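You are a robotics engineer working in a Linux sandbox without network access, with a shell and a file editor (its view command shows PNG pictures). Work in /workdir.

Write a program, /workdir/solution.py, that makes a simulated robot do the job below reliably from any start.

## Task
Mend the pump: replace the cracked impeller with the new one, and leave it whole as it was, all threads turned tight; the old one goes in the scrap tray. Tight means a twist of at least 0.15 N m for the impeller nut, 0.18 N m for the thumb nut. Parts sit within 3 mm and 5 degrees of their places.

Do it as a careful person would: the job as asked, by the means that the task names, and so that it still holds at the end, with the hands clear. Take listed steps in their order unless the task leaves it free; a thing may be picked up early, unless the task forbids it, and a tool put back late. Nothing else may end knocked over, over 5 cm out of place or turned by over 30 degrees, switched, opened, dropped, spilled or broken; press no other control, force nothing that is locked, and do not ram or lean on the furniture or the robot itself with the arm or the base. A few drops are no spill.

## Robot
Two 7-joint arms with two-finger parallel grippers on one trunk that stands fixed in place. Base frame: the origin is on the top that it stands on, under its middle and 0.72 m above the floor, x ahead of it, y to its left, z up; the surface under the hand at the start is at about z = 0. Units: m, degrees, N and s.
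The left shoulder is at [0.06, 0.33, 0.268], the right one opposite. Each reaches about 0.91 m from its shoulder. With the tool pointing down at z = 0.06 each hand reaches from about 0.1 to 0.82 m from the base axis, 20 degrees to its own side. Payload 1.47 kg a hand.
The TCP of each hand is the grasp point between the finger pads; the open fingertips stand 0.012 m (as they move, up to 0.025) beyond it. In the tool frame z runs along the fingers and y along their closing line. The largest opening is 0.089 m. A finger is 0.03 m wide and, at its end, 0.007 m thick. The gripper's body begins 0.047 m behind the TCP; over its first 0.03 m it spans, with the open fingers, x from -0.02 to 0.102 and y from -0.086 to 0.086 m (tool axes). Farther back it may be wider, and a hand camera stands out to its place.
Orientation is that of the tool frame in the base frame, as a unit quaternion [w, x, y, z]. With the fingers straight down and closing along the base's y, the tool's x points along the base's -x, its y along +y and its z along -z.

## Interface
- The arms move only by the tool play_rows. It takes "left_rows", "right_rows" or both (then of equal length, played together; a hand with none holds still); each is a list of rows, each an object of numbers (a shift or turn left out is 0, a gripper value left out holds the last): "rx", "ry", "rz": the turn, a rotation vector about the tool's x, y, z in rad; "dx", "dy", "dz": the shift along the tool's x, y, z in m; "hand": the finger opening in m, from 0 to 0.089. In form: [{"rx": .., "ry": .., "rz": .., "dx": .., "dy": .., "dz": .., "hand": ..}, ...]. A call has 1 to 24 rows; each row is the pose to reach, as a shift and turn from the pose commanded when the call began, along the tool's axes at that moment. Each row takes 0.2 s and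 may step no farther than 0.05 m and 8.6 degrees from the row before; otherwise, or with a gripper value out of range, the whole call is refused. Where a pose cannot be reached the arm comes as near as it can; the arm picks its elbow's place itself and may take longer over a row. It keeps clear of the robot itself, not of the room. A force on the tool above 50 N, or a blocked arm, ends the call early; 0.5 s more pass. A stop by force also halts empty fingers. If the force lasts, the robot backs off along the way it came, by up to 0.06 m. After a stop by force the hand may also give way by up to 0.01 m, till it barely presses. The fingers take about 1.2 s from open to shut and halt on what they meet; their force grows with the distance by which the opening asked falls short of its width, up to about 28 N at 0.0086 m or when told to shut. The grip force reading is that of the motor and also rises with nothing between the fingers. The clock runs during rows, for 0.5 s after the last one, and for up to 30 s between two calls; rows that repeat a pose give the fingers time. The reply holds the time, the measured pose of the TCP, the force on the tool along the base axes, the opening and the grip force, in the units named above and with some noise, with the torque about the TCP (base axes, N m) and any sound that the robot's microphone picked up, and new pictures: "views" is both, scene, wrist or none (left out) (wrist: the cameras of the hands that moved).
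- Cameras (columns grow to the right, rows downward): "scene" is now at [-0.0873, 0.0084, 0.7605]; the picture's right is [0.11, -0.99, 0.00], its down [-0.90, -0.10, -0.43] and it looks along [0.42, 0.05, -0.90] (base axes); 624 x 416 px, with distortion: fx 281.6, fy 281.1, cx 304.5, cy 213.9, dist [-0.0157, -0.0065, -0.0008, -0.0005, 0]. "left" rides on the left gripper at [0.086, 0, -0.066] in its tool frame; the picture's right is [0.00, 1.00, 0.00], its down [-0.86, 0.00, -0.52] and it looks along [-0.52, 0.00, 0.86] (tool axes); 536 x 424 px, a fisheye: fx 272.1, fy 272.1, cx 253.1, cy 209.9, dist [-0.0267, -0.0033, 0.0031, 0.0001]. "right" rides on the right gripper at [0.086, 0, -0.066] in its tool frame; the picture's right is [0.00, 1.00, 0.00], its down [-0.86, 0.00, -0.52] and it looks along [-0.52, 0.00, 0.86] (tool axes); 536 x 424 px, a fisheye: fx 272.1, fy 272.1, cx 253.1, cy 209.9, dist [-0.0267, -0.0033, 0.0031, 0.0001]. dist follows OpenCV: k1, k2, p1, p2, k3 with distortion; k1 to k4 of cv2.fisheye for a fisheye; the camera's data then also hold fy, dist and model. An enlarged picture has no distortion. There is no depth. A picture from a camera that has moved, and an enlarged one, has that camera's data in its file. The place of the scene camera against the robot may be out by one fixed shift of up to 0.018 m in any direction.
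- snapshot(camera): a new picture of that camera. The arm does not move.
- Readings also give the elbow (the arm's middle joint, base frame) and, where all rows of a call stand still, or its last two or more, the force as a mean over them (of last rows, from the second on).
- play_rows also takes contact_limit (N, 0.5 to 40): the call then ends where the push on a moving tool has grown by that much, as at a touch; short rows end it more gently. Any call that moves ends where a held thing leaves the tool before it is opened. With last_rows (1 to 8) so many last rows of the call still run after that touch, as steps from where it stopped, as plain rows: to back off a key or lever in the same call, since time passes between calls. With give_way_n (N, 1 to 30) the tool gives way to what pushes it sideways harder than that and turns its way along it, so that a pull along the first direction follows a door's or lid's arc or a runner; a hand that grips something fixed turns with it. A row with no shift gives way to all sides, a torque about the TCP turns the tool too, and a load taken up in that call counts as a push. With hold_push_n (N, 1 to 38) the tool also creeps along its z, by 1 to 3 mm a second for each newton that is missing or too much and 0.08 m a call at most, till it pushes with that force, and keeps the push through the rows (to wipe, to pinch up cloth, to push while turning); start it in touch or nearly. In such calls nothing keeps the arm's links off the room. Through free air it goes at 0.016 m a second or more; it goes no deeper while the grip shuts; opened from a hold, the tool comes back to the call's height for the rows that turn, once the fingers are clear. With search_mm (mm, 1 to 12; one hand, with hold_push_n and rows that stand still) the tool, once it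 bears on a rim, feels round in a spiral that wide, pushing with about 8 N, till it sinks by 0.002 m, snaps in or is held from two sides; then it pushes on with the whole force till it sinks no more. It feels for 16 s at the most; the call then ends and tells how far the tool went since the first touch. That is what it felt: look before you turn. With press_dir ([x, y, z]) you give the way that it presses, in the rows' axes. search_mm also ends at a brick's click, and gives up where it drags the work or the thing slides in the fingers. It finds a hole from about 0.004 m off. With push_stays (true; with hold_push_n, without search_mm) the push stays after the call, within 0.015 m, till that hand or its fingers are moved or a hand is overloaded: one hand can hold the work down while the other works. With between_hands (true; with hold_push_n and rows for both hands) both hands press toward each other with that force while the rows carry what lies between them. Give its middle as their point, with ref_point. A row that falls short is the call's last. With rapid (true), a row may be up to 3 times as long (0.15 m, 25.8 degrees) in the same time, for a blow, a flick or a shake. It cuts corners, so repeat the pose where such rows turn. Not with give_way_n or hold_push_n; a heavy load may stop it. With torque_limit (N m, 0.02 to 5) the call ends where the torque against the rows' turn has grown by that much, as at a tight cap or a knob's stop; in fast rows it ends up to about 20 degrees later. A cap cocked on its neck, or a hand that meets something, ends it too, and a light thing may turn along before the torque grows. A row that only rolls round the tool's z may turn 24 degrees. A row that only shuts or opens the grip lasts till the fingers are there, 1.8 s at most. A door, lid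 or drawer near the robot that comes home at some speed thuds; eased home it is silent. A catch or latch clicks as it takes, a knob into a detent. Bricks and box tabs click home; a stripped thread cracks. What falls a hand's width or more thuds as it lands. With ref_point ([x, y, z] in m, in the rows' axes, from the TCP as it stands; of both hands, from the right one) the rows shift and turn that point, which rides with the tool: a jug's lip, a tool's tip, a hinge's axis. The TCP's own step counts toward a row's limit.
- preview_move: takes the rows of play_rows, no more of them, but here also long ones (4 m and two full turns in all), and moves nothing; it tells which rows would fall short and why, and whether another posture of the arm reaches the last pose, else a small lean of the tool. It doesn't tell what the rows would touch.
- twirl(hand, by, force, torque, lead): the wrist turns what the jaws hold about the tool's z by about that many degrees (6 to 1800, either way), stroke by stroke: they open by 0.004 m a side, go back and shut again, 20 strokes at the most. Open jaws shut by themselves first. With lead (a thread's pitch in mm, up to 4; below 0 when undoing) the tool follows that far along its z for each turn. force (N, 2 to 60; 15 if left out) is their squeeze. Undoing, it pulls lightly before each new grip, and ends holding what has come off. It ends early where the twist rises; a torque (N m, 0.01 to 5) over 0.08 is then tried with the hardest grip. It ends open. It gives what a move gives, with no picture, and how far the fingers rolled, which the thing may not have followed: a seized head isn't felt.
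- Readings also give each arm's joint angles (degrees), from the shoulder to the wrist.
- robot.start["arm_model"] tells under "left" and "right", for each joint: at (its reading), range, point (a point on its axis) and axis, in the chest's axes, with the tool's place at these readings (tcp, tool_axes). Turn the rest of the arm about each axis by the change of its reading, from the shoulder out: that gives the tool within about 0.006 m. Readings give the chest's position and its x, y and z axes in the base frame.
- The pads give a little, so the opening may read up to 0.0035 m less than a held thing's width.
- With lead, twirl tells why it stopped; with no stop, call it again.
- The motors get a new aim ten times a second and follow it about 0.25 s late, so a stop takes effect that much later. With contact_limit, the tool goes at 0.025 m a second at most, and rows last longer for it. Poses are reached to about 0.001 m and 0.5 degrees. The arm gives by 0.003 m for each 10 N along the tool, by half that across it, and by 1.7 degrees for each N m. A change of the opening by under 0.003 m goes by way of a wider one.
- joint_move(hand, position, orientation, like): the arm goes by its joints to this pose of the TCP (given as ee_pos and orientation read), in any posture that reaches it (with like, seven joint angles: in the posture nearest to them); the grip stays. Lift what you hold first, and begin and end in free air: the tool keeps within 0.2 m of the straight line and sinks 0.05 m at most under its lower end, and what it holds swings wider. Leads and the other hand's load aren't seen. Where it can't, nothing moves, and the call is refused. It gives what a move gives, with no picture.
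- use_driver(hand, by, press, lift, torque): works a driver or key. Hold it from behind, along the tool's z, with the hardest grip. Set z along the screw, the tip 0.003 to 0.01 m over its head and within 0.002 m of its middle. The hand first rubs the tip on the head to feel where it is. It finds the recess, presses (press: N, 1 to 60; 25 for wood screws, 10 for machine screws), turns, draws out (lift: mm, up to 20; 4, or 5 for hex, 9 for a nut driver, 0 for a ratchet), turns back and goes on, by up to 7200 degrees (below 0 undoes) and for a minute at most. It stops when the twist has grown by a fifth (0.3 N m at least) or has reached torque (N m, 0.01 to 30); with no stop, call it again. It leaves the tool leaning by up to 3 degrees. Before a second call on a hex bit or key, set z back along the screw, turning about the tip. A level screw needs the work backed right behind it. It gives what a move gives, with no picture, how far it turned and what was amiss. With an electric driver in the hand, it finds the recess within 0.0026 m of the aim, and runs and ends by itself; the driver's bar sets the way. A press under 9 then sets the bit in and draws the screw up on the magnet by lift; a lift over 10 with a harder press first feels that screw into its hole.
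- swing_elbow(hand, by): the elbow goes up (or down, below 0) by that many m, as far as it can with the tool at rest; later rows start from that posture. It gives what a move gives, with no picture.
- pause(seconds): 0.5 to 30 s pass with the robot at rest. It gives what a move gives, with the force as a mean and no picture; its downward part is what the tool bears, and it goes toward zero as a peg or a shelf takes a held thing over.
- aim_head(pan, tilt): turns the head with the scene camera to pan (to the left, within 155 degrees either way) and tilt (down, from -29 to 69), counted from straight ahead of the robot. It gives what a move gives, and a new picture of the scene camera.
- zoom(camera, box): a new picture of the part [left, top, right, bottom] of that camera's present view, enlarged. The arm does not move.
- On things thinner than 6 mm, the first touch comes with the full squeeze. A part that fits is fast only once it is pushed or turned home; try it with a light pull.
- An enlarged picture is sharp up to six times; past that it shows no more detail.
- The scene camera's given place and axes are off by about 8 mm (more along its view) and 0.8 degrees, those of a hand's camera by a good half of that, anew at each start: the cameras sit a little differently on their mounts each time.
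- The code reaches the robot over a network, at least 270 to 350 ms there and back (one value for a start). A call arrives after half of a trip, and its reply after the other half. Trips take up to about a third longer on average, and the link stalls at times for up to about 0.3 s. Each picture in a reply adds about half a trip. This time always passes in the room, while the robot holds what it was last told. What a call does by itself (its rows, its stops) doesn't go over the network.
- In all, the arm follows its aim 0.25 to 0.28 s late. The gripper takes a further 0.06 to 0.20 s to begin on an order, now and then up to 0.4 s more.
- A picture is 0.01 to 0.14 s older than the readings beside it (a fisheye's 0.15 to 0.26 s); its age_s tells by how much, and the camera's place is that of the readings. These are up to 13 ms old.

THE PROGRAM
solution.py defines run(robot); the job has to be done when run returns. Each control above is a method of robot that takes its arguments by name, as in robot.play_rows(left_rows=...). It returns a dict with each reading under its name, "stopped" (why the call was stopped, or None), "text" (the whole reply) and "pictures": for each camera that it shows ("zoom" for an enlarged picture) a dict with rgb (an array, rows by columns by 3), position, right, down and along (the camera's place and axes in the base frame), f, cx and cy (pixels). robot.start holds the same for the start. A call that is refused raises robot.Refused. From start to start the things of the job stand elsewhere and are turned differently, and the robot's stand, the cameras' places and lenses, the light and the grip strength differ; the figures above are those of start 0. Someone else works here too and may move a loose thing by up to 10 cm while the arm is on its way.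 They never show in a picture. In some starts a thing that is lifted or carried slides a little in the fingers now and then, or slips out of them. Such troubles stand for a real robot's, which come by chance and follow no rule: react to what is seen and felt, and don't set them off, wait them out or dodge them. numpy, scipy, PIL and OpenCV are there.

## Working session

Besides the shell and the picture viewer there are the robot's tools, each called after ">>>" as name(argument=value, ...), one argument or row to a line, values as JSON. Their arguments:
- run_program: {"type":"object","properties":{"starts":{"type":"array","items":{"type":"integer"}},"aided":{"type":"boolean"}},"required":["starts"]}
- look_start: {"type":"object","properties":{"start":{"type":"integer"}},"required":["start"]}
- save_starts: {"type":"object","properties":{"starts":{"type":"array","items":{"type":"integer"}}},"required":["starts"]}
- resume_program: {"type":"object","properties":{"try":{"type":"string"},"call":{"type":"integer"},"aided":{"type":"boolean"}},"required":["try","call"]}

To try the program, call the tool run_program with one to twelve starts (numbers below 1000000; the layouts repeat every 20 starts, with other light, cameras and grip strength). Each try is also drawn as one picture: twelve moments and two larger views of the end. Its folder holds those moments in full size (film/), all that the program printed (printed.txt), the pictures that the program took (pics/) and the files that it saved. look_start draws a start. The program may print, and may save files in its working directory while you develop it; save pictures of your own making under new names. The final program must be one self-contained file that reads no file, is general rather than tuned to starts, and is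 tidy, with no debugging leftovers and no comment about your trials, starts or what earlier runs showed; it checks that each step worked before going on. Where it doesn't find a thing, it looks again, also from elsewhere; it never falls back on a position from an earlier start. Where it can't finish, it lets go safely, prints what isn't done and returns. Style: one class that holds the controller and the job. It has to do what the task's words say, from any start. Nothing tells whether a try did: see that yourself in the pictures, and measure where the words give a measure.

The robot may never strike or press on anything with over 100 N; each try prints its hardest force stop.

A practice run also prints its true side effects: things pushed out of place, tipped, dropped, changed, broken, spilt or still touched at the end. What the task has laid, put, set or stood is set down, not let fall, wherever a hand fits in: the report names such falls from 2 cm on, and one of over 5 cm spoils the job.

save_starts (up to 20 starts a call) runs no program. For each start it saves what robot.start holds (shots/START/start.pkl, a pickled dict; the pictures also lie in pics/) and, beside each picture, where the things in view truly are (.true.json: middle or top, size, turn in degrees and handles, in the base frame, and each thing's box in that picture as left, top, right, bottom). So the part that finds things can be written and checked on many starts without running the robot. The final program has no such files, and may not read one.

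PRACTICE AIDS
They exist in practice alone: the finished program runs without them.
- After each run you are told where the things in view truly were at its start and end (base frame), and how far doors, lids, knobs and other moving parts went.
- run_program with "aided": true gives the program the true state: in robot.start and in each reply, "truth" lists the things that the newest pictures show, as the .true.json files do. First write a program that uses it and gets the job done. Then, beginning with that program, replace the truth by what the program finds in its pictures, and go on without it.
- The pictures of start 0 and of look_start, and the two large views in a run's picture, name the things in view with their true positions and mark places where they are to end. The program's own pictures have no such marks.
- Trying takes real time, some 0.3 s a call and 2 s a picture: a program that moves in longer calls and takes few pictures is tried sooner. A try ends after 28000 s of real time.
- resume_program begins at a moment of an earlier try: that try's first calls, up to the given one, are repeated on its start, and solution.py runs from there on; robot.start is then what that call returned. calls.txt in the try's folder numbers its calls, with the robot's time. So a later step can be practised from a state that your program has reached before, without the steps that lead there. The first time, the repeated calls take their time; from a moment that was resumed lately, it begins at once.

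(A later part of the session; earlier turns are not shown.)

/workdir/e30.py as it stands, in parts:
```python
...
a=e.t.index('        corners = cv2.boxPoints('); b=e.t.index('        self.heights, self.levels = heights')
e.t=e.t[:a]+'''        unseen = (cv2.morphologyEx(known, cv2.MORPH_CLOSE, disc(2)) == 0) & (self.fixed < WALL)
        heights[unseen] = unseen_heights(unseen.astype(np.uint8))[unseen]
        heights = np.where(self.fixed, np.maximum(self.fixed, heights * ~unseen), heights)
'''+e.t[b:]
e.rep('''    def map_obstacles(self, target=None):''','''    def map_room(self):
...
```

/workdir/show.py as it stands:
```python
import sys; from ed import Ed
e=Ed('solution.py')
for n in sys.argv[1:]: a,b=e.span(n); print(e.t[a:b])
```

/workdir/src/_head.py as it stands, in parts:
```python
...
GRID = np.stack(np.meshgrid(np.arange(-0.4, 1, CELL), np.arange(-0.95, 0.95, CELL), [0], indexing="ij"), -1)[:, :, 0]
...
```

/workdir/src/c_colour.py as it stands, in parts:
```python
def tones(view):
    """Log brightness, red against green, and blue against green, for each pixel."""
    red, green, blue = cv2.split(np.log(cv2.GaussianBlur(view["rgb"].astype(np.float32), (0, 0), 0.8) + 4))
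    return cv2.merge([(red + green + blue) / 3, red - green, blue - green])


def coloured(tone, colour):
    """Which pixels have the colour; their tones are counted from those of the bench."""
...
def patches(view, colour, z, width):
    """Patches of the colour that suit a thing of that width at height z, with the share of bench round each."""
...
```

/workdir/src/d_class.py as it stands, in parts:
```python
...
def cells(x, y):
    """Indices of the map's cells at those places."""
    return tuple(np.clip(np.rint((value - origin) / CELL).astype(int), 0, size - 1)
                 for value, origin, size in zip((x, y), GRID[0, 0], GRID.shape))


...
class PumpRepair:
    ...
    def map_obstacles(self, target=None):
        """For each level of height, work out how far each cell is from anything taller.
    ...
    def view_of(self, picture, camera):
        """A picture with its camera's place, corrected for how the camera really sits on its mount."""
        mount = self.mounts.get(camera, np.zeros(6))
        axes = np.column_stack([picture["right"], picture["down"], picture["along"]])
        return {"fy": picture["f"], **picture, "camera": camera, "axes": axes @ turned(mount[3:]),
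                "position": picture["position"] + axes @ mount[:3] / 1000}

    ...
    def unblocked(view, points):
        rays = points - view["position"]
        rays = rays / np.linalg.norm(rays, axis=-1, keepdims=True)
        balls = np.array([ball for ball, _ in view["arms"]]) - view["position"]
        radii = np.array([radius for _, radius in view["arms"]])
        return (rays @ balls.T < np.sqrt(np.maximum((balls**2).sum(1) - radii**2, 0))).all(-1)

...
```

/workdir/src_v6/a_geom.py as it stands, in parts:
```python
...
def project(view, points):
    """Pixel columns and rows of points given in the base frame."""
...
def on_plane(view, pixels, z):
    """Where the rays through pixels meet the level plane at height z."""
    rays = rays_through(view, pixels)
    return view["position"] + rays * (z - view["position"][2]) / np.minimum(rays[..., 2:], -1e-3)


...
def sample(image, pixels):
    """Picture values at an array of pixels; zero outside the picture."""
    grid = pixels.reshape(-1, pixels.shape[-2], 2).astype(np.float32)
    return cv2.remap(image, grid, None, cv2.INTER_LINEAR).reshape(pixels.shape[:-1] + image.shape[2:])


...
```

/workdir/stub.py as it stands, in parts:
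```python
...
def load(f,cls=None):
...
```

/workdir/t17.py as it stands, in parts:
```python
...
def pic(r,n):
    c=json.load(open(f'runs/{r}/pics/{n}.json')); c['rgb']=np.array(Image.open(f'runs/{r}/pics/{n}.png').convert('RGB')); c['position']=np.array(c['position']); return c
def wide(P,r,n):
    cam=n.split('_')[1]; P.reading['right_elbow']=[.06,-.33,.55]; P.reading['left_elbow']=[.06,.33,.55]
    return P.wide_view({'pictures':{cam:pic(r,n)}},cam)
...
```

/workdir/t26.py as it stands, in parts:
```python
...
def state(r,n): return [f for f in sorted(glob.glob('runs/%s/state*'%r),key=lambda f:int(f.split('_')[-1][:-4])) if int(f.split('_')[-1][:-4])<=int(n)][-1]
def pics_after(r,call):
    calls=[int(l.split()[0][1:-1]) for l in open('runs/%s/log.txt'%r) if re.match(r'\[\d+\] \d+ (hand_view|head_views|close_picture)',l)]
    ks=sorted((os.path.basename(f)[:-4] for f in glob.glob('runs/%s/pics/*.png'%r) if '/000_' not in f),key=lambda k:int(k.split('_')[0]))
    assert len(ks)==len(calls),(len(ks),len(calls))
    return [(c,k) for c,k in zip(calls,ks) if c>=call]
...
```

View /workdir/pics/m.png

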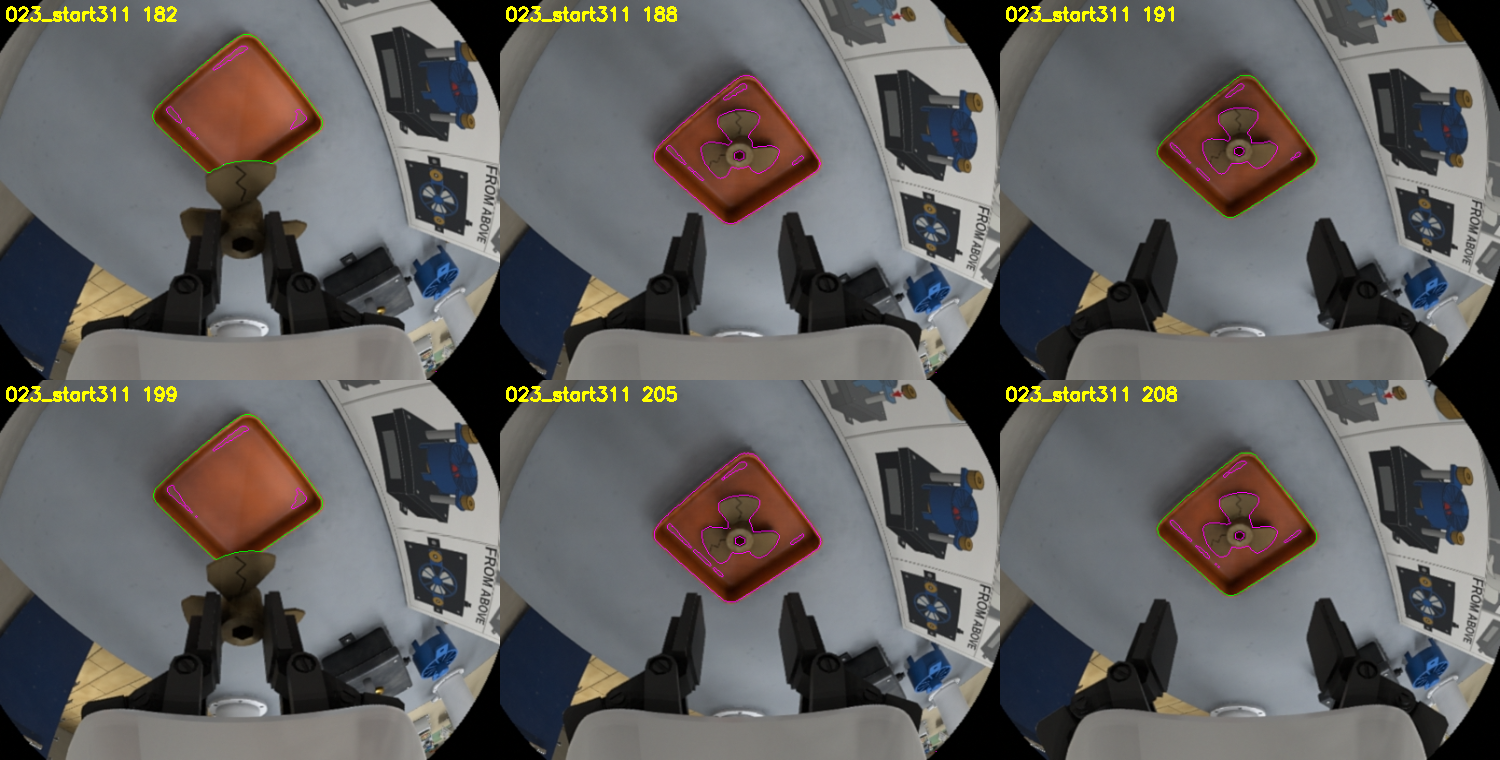

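```bash
cd /workdir && cat > t33.py <<'E'
from t26 import *
r='023_start311'; P=load(state(r,180),S.PumpRepair); P.map_obstacles()
for c,k in [x for x in pics_after(r,180) if 'zoom' not in x[1]][:4]:
    v=wide(P,r,k)
    for p in S.patches(v,P.tray.colour,.025,P.tray.patch): print(c,p.place,p.on_bench,P.fixed[S.cells(*p.place[:2])],P.unblocked(v,p.place))
    print([(np.round(b,3),x) for b,x in v['arms']][:30]) if c==188 else 0
E
python3 t33.py; cat t17.py | head -40; python3 show.py hand_view approach coloured
```

```text
182 [0.526 0.37  0.025] 0.8404726735598228 0.0 True
188 [0.524 0.37  0.025] 0.24990730441230996 0.0 True
[(array([0.06, 0.33, 0.  ]), 0.085), (array([0.06, 0.33, 0.06]), 0.085), (array([0.06, 0.33, 0.12]), 0.085), (array([ 0.06, -0.33,  0.  ]), 0.085), (array([ 0.06, -0.33,  0.06]), 0.085), (array([ 0.06, -0.33,  0.12]), 0.085), (array([0.06 , 0.33 , 0.268]), 0.13), (array([0.06 , 0.33 , 0.362]), 0.13), (array([0.06 , 0.33 , 0.456]), 0.13), (array([0.06, 0.33, 0.55]), 0.13), (array([ 0.06 , -0.33 ,  0.268]), 0.13), (array([ 0.06 , -0.33 ,  0.362]), 0.13), (array([ 0.06 , -0.33 ,  0.456]), 0.13), (array([ 0.06, -0.33,  0.55]), 0.13)]
191 [0.524 0.371 0.025] 0.7691714836223507 0.0 True
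199 [0.524 0.37  0.025] 0.8534704370179949 0.0 True
from stub import *
import glob,json
from PIL import Image
np.set_printoptions(precision=3,suppress=True,linewidth=200)
def last(r): return sorted(glob.glob('runs/%s/state*'%r),key=lambda f:int(f.split('_')[-1][:-4]))[-1]
def pic(r,n):
    c=json.load(open(f'runs/{r}/pics/{n}.json')); c['rgb']=np.array(Image.open(f'runs/{r}/pics/{n}.png').convert('RGB')); c['position']=np.array(c['position']); return c
def wide(P,r,n):
    cam=n.split('_')[1]; P.reading['right_elbow']=[.06,-.33,.55]; P.reading['left_elbow']=[.06,.33,.55]
    return P.wide_view({'pictures':{cam:pic(r,n)}},cam)
if __name__=='__main__':
    P=load(last('019_start114'),S.PumpRepair); n=P.thumb_nuts[0]; P.map_obstacles(n)
    for h in ('right','left'):
        P.hand=h
        for t in (0,-18,-28):
            P.map_obstacles(n); pose,room=P.tight_grip(np.array([.088,-.042,.028]),None,t); P.map_obstacles(); g=pose+[0,0,.048,0]; g[2]=P.free_height(g,.008); print(h,t,pose,room,g[2],P.clearance(g))
    P=load(last('019_start115'),S.PumpRepair); P.map_obstacles(); T=[]
    for k in ('296','301','305','219'):
        v=wide(P,'019_start115',k+'_right'); print(k,[p.place for p in S.patches(v,'orange',.025,.135)],v['tone'][150,255],v['tone'][215,205]); T.append(S.coloured(v['tone'],'orange')*255)
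    cv2.imwrite('pics/m.png',np.hstack(T).astype(np.uint8)[::2,::2])
    def hand_view(self):
        return self.note_bench(self.wide_view(self.command("snapshot", camera=self.hand), self.hand))

    def approach(self, thing, hand):
        """Stop over a thing and take its pose closely. Tells whether it stands upright about where it was."""
        for _ in range(3):
            if thing.where != "bench" or not self.hover(thing, hand):
                break
            pose = self.tray_pose() if thing is self.tray else self.locate(thing, thing.pose, 0.025, thing.period // 2)
            if pose is None:
                break
            change, thing.pose = pose - thing.pose, pose
            if np.linalg.norm(change[:2]) < 0.012 and abs(wrap(change[3], thing.grips or 1)) < 12:
                return True
        if thing.where == "bench":
            thing.where = "unsure"
        return False

def coloured(tone, colour):
    """Which pixels have the colour; their tones are counted from those of the bench."""
    light, red, blue = np.moveaxis(tone, -1, 0)
    if colour == "bench":
        return (np.abs(blue - red) < 0.065) & (np.abs(blue + red) < 0.05) & (light > -0.9) & (light < 0.35)
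    if colour == "white":
        return (np.abs(red - 0.03) < 0.11) & (np.abs(blue + 0.04) < 0.12)
    if colour == "blue":
        return (red < -0.2) & (blue > 0.22)
    if colour == "brass":
        return (blue < np.where(light > 0.3, -0.25, -0.48)) & (red > -0.12) & (red < 0.42)
    if colour == "red":
        return (red > 0.55) & (blue > -0.45)
    if colour == "tan":
        return (np.abs(red - 0.22) < 0.13) & (np.abs(blue + 0.38) < 0.18)
    return (red > 0.47) & (blue < -0.25)
```

```bash
cd /workdir && cat src/c_colour.py; python3 show.py wide_view note_bench
```

```text
def tones(view):
    """Log brightness, red against green, and blue against green, for each pixel."""
    red, green, blue = cv2.split(np.log(cv2.GaussianBlur(view["rgb"].astype(np.float32), (0, 0), 0.8) + 4))
    return cv2.merge([(red + green + blue) / 3, red - green, blue - green])


def coloured(tone, colour):
    """Which pixels have the colour; their tones are counted from those of the bench."""
    light, red, blue = np.moveaxis(tone, -1, 0)
    if colour == "bench":
        return (np.abs(blue - red) < 0.065) & (np.abs(blue + red) < 0.05) & (light > -0.9) & (light < 0.35)
    if colour == "white":
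        return (np.abs(red - 0.03) < 0.11) & (np.abs(blue + 0.04) < 0.12)
    if colour == "blue":
        return (red < -0.2) & (blue > 0.22)
    if colour == "brass":
        return (blue < np.where(light > 0.3, -0.25, -0.48)) & (red > -0.12) & (red < 0.42)
    if colour == "red":
        return (red > 0.55) & (blue > -0.45)
    if colour == "tan":
        return (np.abs(red - 0.22) < 0.13) & (np.abs(blue + 0.38) < 0.18)
    return (red > 0.47) & (blue < -0.25)


def disc(radius):
    return cv2.getStructuringElement(cv2.MORPH_ELLIPSE, (2 * radius + 1,) * 2)


def over_surround(values, span):
    """By how much each pixel's value exceeds the usual one round it, for values within span of zero."""
    steps = np.clip(128 + 128 * values / span, 0, 255).astype(np.uint8)
    return values - (cv2.medianBlur(steps, 131) - 127.5) * span / 128


def paper_or_fringe(tone, patch):
    """Whether a whitish patch is too yellow or too thin for the impeller."""
    _, red, blue = tone[patch > 0].T
    return np.median(red - blue) > 0.1 or patch.sum() < 0.75 * cv2.minEnclosingCircle(cv2.findNonZero(patch))[1]**2


def patches(view, colour, z, width):
    """Patches of the colour that suit a thing of that width at height z, with the share of bench round each."""
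    tone = view["tone"]
    core = coloured(tone, colour)
    masks = [core]
    if colour == "white":
        # Only its lit faces are brighter than the bench; the others are merely a little warmer.
        warmth = over_surround(cv2.GaussianBlur(tone[..., 1] - tone[..., 2], (0, 0), 1), 0.25)
        light = tone[..., 0]
        shaded = core & (warmth > 0.045) & (light > -0.6)
        core = core & (over_surround(light, 1.5) > 0.17) & (light > np.where(warmth > 0.03, -0.08, 0.32))
        masks = [core | shaded, core]
    bench = coloured(tone, "bench")
    found = []
    for mask in masks:
        mask = cv2.morphologyEx(mask.astype(np.uint8), cv2.MORPH_CLOSE, disc(2))
        for contour in cv2.findContours(mask, cv2.RETR_EXTERNAL, cv2.CHAIN_APPROX_NONE)[0]:
            rim = cv2.convexHull(on_plane(view, contour, z)[..., :2].astype(np.float32))
            place = np.array([*centroid(rim), z])
            if (0.4 < cv2.contourArea(rim) / (np.pi / 4 * width**2) < 2.6
                    and all(np.linalg.norm(place - other.place) > width / 3 for other in found)):
                patch = cv2.drawContours(np.zeros_like(mask), [contour], 0, 1, -1)
                surround = cv2.dilate(patch, disc(9)) > cv2.dilate(patch, disc(4))
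                if core[patch > 0].mean() > 0.25 and not (colour == "white" and paper_or_fringe(tone, patch)):
                    found.append(SimpleNamespace(view=view, contour=contour[:, 0], pixel=centroid(contour),
                                                 place=place, on_bench=bench[surround].mean()))
    return found


def three_bladed(patch):
    """Whether the brightness rises and falls three times round a point near the patch's middle."""
    angles = np.arange(0, 360, 10)
    steps = np.arange(-0.012, 0.013, 0.003)
    ring = np.column_stack([(0.026 * unit(angles)).T + patch.place[:2], np.full(len(angles), 0.01)])
    light = sample(patch.view["tone"], project(patch.view, [ring + [x, y, 0] for x in steps for y in steps]))[..., 0]
    swing = np.abs((light * np.exp(3j * np.radians(angles))).mean(1))
    return bool(np.any((2 * swing**2 > 0.5 * light.var(1)) & (swing > 0.07)))


def pump_in(view):
    """The places of the two thumb nuts with the guard between them, or None."""
    nuts = [patch.place[:2] for patch in patches(view, "brass", 0.155, 0.029)]
    guards = [patch.place[:2] for patch in patches(view, "blue", 0.13, 0.11)]
    pairs = [(abs(np.linalg.norm(a - b) - 0.126) + np.linalg.norm((a + b) / 2 - guard) / 2, a, b)
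             for i, a in enumerate(nuts) for b in nuts[:i] for guard in guards]
    miss, a, b = min(pairs, key=lambda pair: pair[0], default=(1, None, None))
    return np.array([a, b]) if miss < 0.02 else None
    def wide_view(self, reply, camera):
        """A whole picture, with its tones counted from the bench's and with the arms that may block it."""
        view = self.view_of(reply["pictures"][camera], camera)
        tone = tones(view)
        near = (np.abs(GRID[..., :2] - [0.2, 0]) < [0.2, 0.24]).all(-1)
        bench = sample(tone, project(view, GRID[self.bare if self.bare.any() else near][::7]))
        bench = bench[bench[:, 0] > 3.8]
        view["tone"] = tone - (np.median(bench, 0) if len(bench) > 40 else np.float32([4.8, 0, 0]))
        view["arms"] = [([*base, z], 0.085) for base in BASES.values() for z in (0, 0.06, 0.12)]
        view["arms"] += [(ball, 0.13) for hand, base in BASES.items()
                         for ball in np.linspace([*base, SHOULDER_Z], self.reading[hand + "_elbow"], 4)]
        return view

    def note_bench(self, view):
        """Mark the cells where the picture shows the bare bench; rim and leaflet stay as the head has seen them."""
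        mask = coloured(cv2.GaussianBlur(view["tone"], (0, 0), 1), "bench").astype(np.uint8)
        seen = sample(cv2.morphologyEx(mask, cv2.MORPH_OPEN, disc(2)), project(view, GRID)) > 0
        if view["camera"] != "scene":
            steep = np.linalg.norm(GRID - view["position"], axis=-1) < 1.8 * view["position"][2]
            seen &= steep & (self.fixed == 0)
        self.bare |= seen & self.unblocked(view, GRID)
        return view
```

```bash
cd /workdir && cat > t33.py <<'E'
from t26 import *
r='023_start311'; P=load(state(r,180),S.PumpRepair); P.map_obstacles(); T=[]
for c,k in [x for x in pics_after(r,180) if 'zoom' not in x[1]][:3]:
    v=wide(P,r,k); im=v['rgb'].copy(); m=S.coloured(v['tone'],'bench'); im[m]=im[m]//2+np.array([0,100,0],np.uint8); T.append(im)
    print(c,v['tone'][200,140],v['tone'][100,340],v['tone'][60,160],v['tone'][220,360])
cv2.imwrite('pics/m.png',np.hstack(T)[...,::-1])
E
python3 t33.py
```

```text
182 [-0.082 -0.009  0.008] [-0.036 -0.01   0.022] [-0.28  -0.004 -0.009] [ 0.154 -0.007  0.018]
188 [-0.071 -0.027  0.052] [ 0.066 -0.037  0.04 ] [-0.226 -0.033  0.03 ] [ 0.163 -0.027  0.041]
191 [-0.075 -0.028  0.029] [ 0.051 -0.03   0.037] [-0.216 -0.013  0.033] [ 0.168 -0.018  0.032]
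```

View /workdir/pics/m.png

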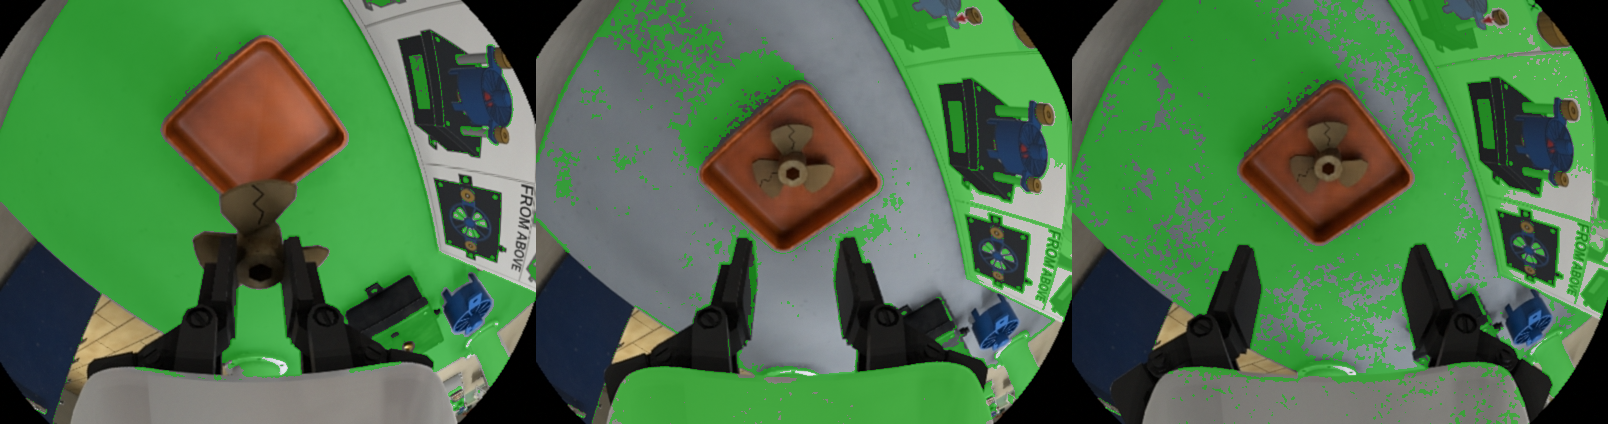

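```bash
cd /workdir && cat src/_head.py src/a_geom.py | head -220
```

```text
"""Mend the pump: swap its cracked impeller for the new one and put the old one in the scrap tray."""
import itertools
import re
from types import SimpleNamespace

import cv2
import numpy as np
from scipy.optimize import least_squares, minimize
from scipy.spatial.transform import Rotation

# The robot. Lengths are in m and angles in degrees.
BASES = {"left": np.array([0.06, 0.33]), "right": np.array([0.06, -0.33])}
SHOULDER_Z, WRIST_ABOVE, WRIST_BEHIND = 0.268, 0.2465, 0.076
LINKS, LINK_BENDS = np.array([0.2977, 0.3512]), np.array([10.16, -12.75])
REACH = (0.212, 0.7)
WRIST_RANGE, WRIST_LIMIT = 150, 165
# Tilts of the hand that stand a fallen part up, and those that lean it away from something close behind it.
TILTS, LEANS_AWAY = (70, 60, 50), (0, -15, -28)
SHUT, OPEN, WIDE, WIDEST = 0.002, 0.045, 0.07, 0.089
CAMERA_PLACE = np.array([0.086, 0, -0.066])
CAMERA_AXES = np.array([[0, 1, 0], [-0.856, 0, -0.517], [-0.517, 0, 0.856]])
# Upright cylinders that hold the hand and the forearm: x, y, height of the underside over the TCP, radius.
HAND_DISCS = [(0, 0.055, 0.047, 0.026), (0, -0.055, 0.047, 0.026), (0.005, 0, 0.047, 0.026), (0.05, 0, 0.047, 0.022),
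              (0.086, 0, 0.047, 0.025), (0, 0, 0.077, 0.05), (0, 0, 0.12, 0.065), (0, 0, 0.22, 0.065)]
ARM_DISCS = np.array([(-0.076, 0.05, 0.19, 0.055), (-0.076, -0.05, 0.19, 0.055), (-0.16, 0, 0.25, 0.07)])
# The same for a finger, without x and with y counted from its pad.
FINGER_DISCS = [(-0.0025, -0.025, 0.016), (0.0125, 0.015, 0.02)]
# The same for a hand that tilts and goes down to the bench, with the distance back along the tool for x.
TILTED_DISCS = [(-0.01, 0, -0.1, 0.035), (0.048, 0.025, -0.116, 0.032), (0.048, -0.025, -0.116, 0.032),
                (0.106, 0, -0.116, 0.045), (0.17, 0, -0.118, 0.048), (0.223, 0, -0.118, 0.05), (0.266, 0, -0.12, 0.05),
                (0.255, 0, -0.077, 0.07), (0.234, 0.065, -0.04, 0.055), (0.234, -0.065, -0.04, 0.055)]

# The parts: finger gap on it, TCP's depth over its foot, height, height of the face that places it,
# radius of its footprint and of all of it, width of its coloured patch, rise of its foot as it first
# meets its shaft or stud, the least share of its outline that a picture has to show and how much too low
# that may seem, its symmetry, and the turn from one square grip on it to the next (0 where it is round).
SHAPES = {
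    "thumb nut": dict(width=0.027, depth=0.027, height=0.019, face=0.019, radius=0.015, extent=0.018,
                      patch=0.031, entry=0.008, match=0.5, sink=0.0033, period=1, grips=0),
    "cap nut": dict(width=0.024, depth=0.028, height=0.021, face=0.012, radius=0.014, extent=0.016,
                    patch=0.026, entry=0.007, match=0.5, sink=0.005, period=1, grips=0),
    "impeller": dict(width=0.023, depth=0.044, height=0.03, face=0.03, radius=0.038, extent=0.04,
                     patch=0.07, entry=0.04, match=0.4, sink=0.006, period=120, grips=60),
    "guard": dict(width=0.024, depth=0.094, height=0.087, face=0.067, radius=0.048, extent=0.075,
                  patch=0.115, entry=0.023, match=0.35, sink=0.007, period=180, grips=180),
    "tray": dict(depth=0.11, height=0.03, radius=0.08, extent=0.085, patch=0.135, period=90, grips=0),
}
PUMP_TOP, STUD_OFFSET, STUD_NUT_TOP, GUARD_WALL, TRAY_FLOOR = 0.073, 0.063, 0.159, 0.043, 0.004
MOST_TURNS, SEATED_TWIST, MOST_TWIST = 13, 0.08, 0.4
AT_REST = ("pump", "bench", "unsure")
TRIES = 12

# The map of the bench, and the heights taken for a narrow and a wide unseen patch and for what is beyond the rim.
CELL = 0.005
GRID = np.stack(np.meshgrid(np.arange(-0.4, 1, CELL), np.arange(-0.95, 0.95, CELL), [0], indexing="ij"), -1)[:, :, 0]
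LOW, TALL, WALL = 0.04, 0.28, 9.0
# Close round the arms' bases and behind them, there is no wall beyond the rim.
NO_WALL = (GRID[..., 0] < 0.15) | (np.linalg.norm(np.abs(GRID[..., :2]) - BASES["left"], axis=-1) < 0.2)
def wrap(angle, period=360):
    """The angle brought to within half a period of zero."""
    return (angle + period / 2) % period - period / 2


def unit(heading):
    return np.array([np.cos(np.radians(heading)), np.sin(np.radians(heading))])


def heading_of(vector):
    return float(np.degrees(np.arctan2(vector[1], vector[0])))


def lean_of(axis):
    return float(np.degrees(np.arccos(np.clip(axis[2], -1, 1))))


def turned(rotation_vector):
    return Rotation.from_rotvec(rotation_vector, degrees=True).as_matrix()


def project(view, points):
    """Pixel columns and rows of points given in the base frame."""
    x, y, z = np.moveaxis((np.asarray(points) - view["position"]) @ view["axes"], -1, 0)
    z = np.maximum(z, 1e-3)
    a, b = x / z, y / z
    k = view.get("dist")
    if view.get("model") == "fisheye":
        r = np.hypot(a, b) + 1e-12
        t = np.arctan(r)
        scale = t * (1 + k[0] * t**2 + k[1] * t**4 + k[2] * t**6 + k[3] * t**8) / r
        a, b = a * scale, b * scale
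    elif k is not None:
        a, b = np.clip(a, -1.6, 1.6), np.clip(b, -1.2, 1.2)
        r2 = a * a + b * b
        scale = 1 + k[0] * r2 + k[1] * r2**2 + k[4] * r2**3
        a, b = (a * scale + 2 * k[2] * a * b + k[3] * (r2 + 2 * a * a),
                b * scale + 2 * k[3] * a * b + k[2] * (r2 + 2 * b * b))
    return np.stack([view["cx"] + view["f"] * a, view["cy"] + view["fy"] * b], -1)


def rays_through(view, pixels):
    pixels = np.asarray(pixels, float)
    lens = np.array([[view["f"], 0, view["cx"]], [0, view["fy"], view["cy"]], [0, 0, 1]])
    undistort = cv2.fisheye.undistortPoints if view.get("model") == "fisheye" else cv2.undistortPoints
    flat = undistort(pixels.reshape(-1, 1, 2), lens, np.array(view.get("dist", [0] * 5), float))
    return flat.reshape(pixels.shape) @ view["axes"][:, :2].T + view["axes"][:, 2]


def on_plane(view, pixels, z):
    """Where the rays through pixels meet the level plane at height z."""
    rays = rays_through(view, pixels)
    return view["position"] + rays * (z - view["position"][2]) / np.minimum(rays[..., 2:], -1e-3)


def meeting_point(views, pixels):
    """The point nearest to the rays through one pixel of each view."""
    across = [np.eye(3) - np.outer(ray, ray) / (ray @ ray) for ray in map(rays_through, views, pixels)]
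    return np.linalg.solve(sum(across), sum(matrix @ view["position"] for matrix, view in zip(across, views)))


def sample(image, pixels):
    """Picture values at an array of pixels; zero outside the picture."""
    grid = pixels.reshape(-1, pixels.shape[-2], 2).astype(np.float32)
    return cv2.remap(image, grid, None, cv2.INTER_LINEAR).reshape(pixels.shape[:-1] + image.shape[2:])


def centroid(shape):
    """The middle of a polygon, or of what is drawn on a canvas."""
    moments = cv2.moments(shape)
    return np.array([moments["m10"], moments["m01"]]) / max(moments["m00"], 1e-12)
```

```bash
cd /workdir && cat > t33.py <<'E'
from t26 import *
from multiprocessing import Pool
def one(d):
    r=d[5:]; L=[x for x in pics_after(r,8) if 'zoom' not in x[1] and 'scene' not in x[1]]; out=[]
    for c,k in L[::max(1,len(L)//30)]:
        P=load(state(r,c),S.PumpRepair); v=P.view_of(pic(r,k),k.split('_')[1]); tone=S.tones(v)
        px=S.project(v,S.GRID[P.bare][::7]); b=S.sample(tone,px)
        pix=np.mgrid[4:536:8,4:340:8].reshape(2,-1).T; pl=S.on_plane(v,pix,0); on=P.bare[S.cells(*pl[:,:2].T)]; t=tone[pix[on,1],pix[on,0]]; t=t[t[:,0]>3.8]
        A=b[b[:,0]>3.8]; B=b[(b[:,0]>3.8)&(px[:,1]<340)]
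        if len(t)<100: continue
        out.append((r,c,k,len(A),len(B),len(t),*[S.coloured(t-(np.median(x,0) if len(x)>40 else np.float32([4.8,0,0])),'bench').mean() for x in (A,B,t)],*[np.median(x,0)[0] if len(x) else 0 for x in (A,B,t)]))
    return out
if __name__=='__main__':
    R=sum(Pool(8).map(one,sorted(glob.glob('runs/02[123]_*'))),[]); a=np.array([x[3:] for x in R],float)
    print(len(a)); print(np.percentile(a,[0,1,5,25,50],axis=0))
    print('light A-C',np.percentile(a[:,6]-a[:,8],[1,5,50,95,99]),'B-C',np.percentile(a[:,7]-a[:,8],[1,5,50,95,99]))
    for j in (3,4,5):
        print(j); [print(R[i][:3],a[i].round(2)) for i in np.argsort(a[:,j])[:6]]
E
nproc; python3 t33.py
```

```text
2
740
[[ 665.     538.     741.       0.068    0.591    0.567    4.477    4.464    4.461]
 [ 853.65   726.51   900.9      0.179    0.694    0.688    4.524    4.531    4.513]
 [1221.95   901.8   1150.95     0.725    0.748    0.746    4.608    4.617    4.593]
 [1708.75  1226.75  1545.75     0.813    0.814    0.812    4.731    4.733    4.714]
 [2363.5   1752.    1953.5      0.867    0.865    0.865    4.816    4.812    4.798]]
light A-C [-0.107 -0.054  0.004  0.113  0.155] B-C [-0.084 -0.04   0.009  0.099  0.156]
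3
('022_start210', 261, '304_left') [3271.   1275.   1745.      0.07    0.77    0.77    4.94    5.02    4.99]
('021_start29', 464, '515_right') [2188.    733.   1836.      0.08    0.96    0.96    4.63    4.75    4.75]
('022_start208', 186, '224_left') [3285.   1830.   1879.      0.12    0.78    0.78    4.79    4.79    4.74]
('023_start311', 376, '422_left') [3135.   1804.   1833.      0.13    0.78    0.78    4.88    4.81    4.76]
('023_start311', 205, '243_left') [3113.   1800.   1801.      0.15    0.79    0.79    4.84    4.77    4.72]
('023_start311', 222, '261_left') [3062.   1747.   1795.      0.15    0.8     0.8     4.82    4.75    4.7 ]
4
('021_start38', 668, '726_right') [1221.   1221.   1160.      0.59    0.59    0.6     4.94    4.94    4.94]
('022_start206', 331, '377_right') [1613.    947.   2199.      0.63    0.64    0.63    4.87    4.79    4.8 ]
('021_start28', 257, '299_right') [2419.   2165.   1612.      0.64    0.64    0.64    4.9     4.9     4.95]
('021_start38', 310, '356_right') [1801.    921.   1981.      0.75    0.64    0.57    4.8     4.72    4.69]
('023_start304', 328, '375_right') [1305.    958.   1619.      0.65    0.65    0.65    4.6     4.58    4.53]
('021_start27', 297, '341_left') [1566.   1566.    908.      0.69    0.69    0.69    4.74    4.74    4.74]
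5
('021_start38', 310, '356_right') [1801.    921.   1981.      0.75    0.64    0.57    4.8     4.72    4.69]
('021_start38', 668, '726_right') [1221.   1221.   1160.      0.59    0.59    0.6     4.94    4.94    4.94]
('022_start206', 331, '377_right') [1613.    947.   2199.      0.63    0.64    0.63    4.87    4.79    4.8 ]
('021_start28', 257, '299_right') [2419.   2165.   1612.      0.64    0.64    0.64    4.9     4.9     4.95]
('023_start304', 328, '375_right') [1305.    958.   1619.      0.65    0.65    0.65    4.6     4.58    4.53]
('021_start27', 528, '579_left') [1614.   1614.    926.      0.7     0.7     0.68    4.61    4.61    4.61]
```

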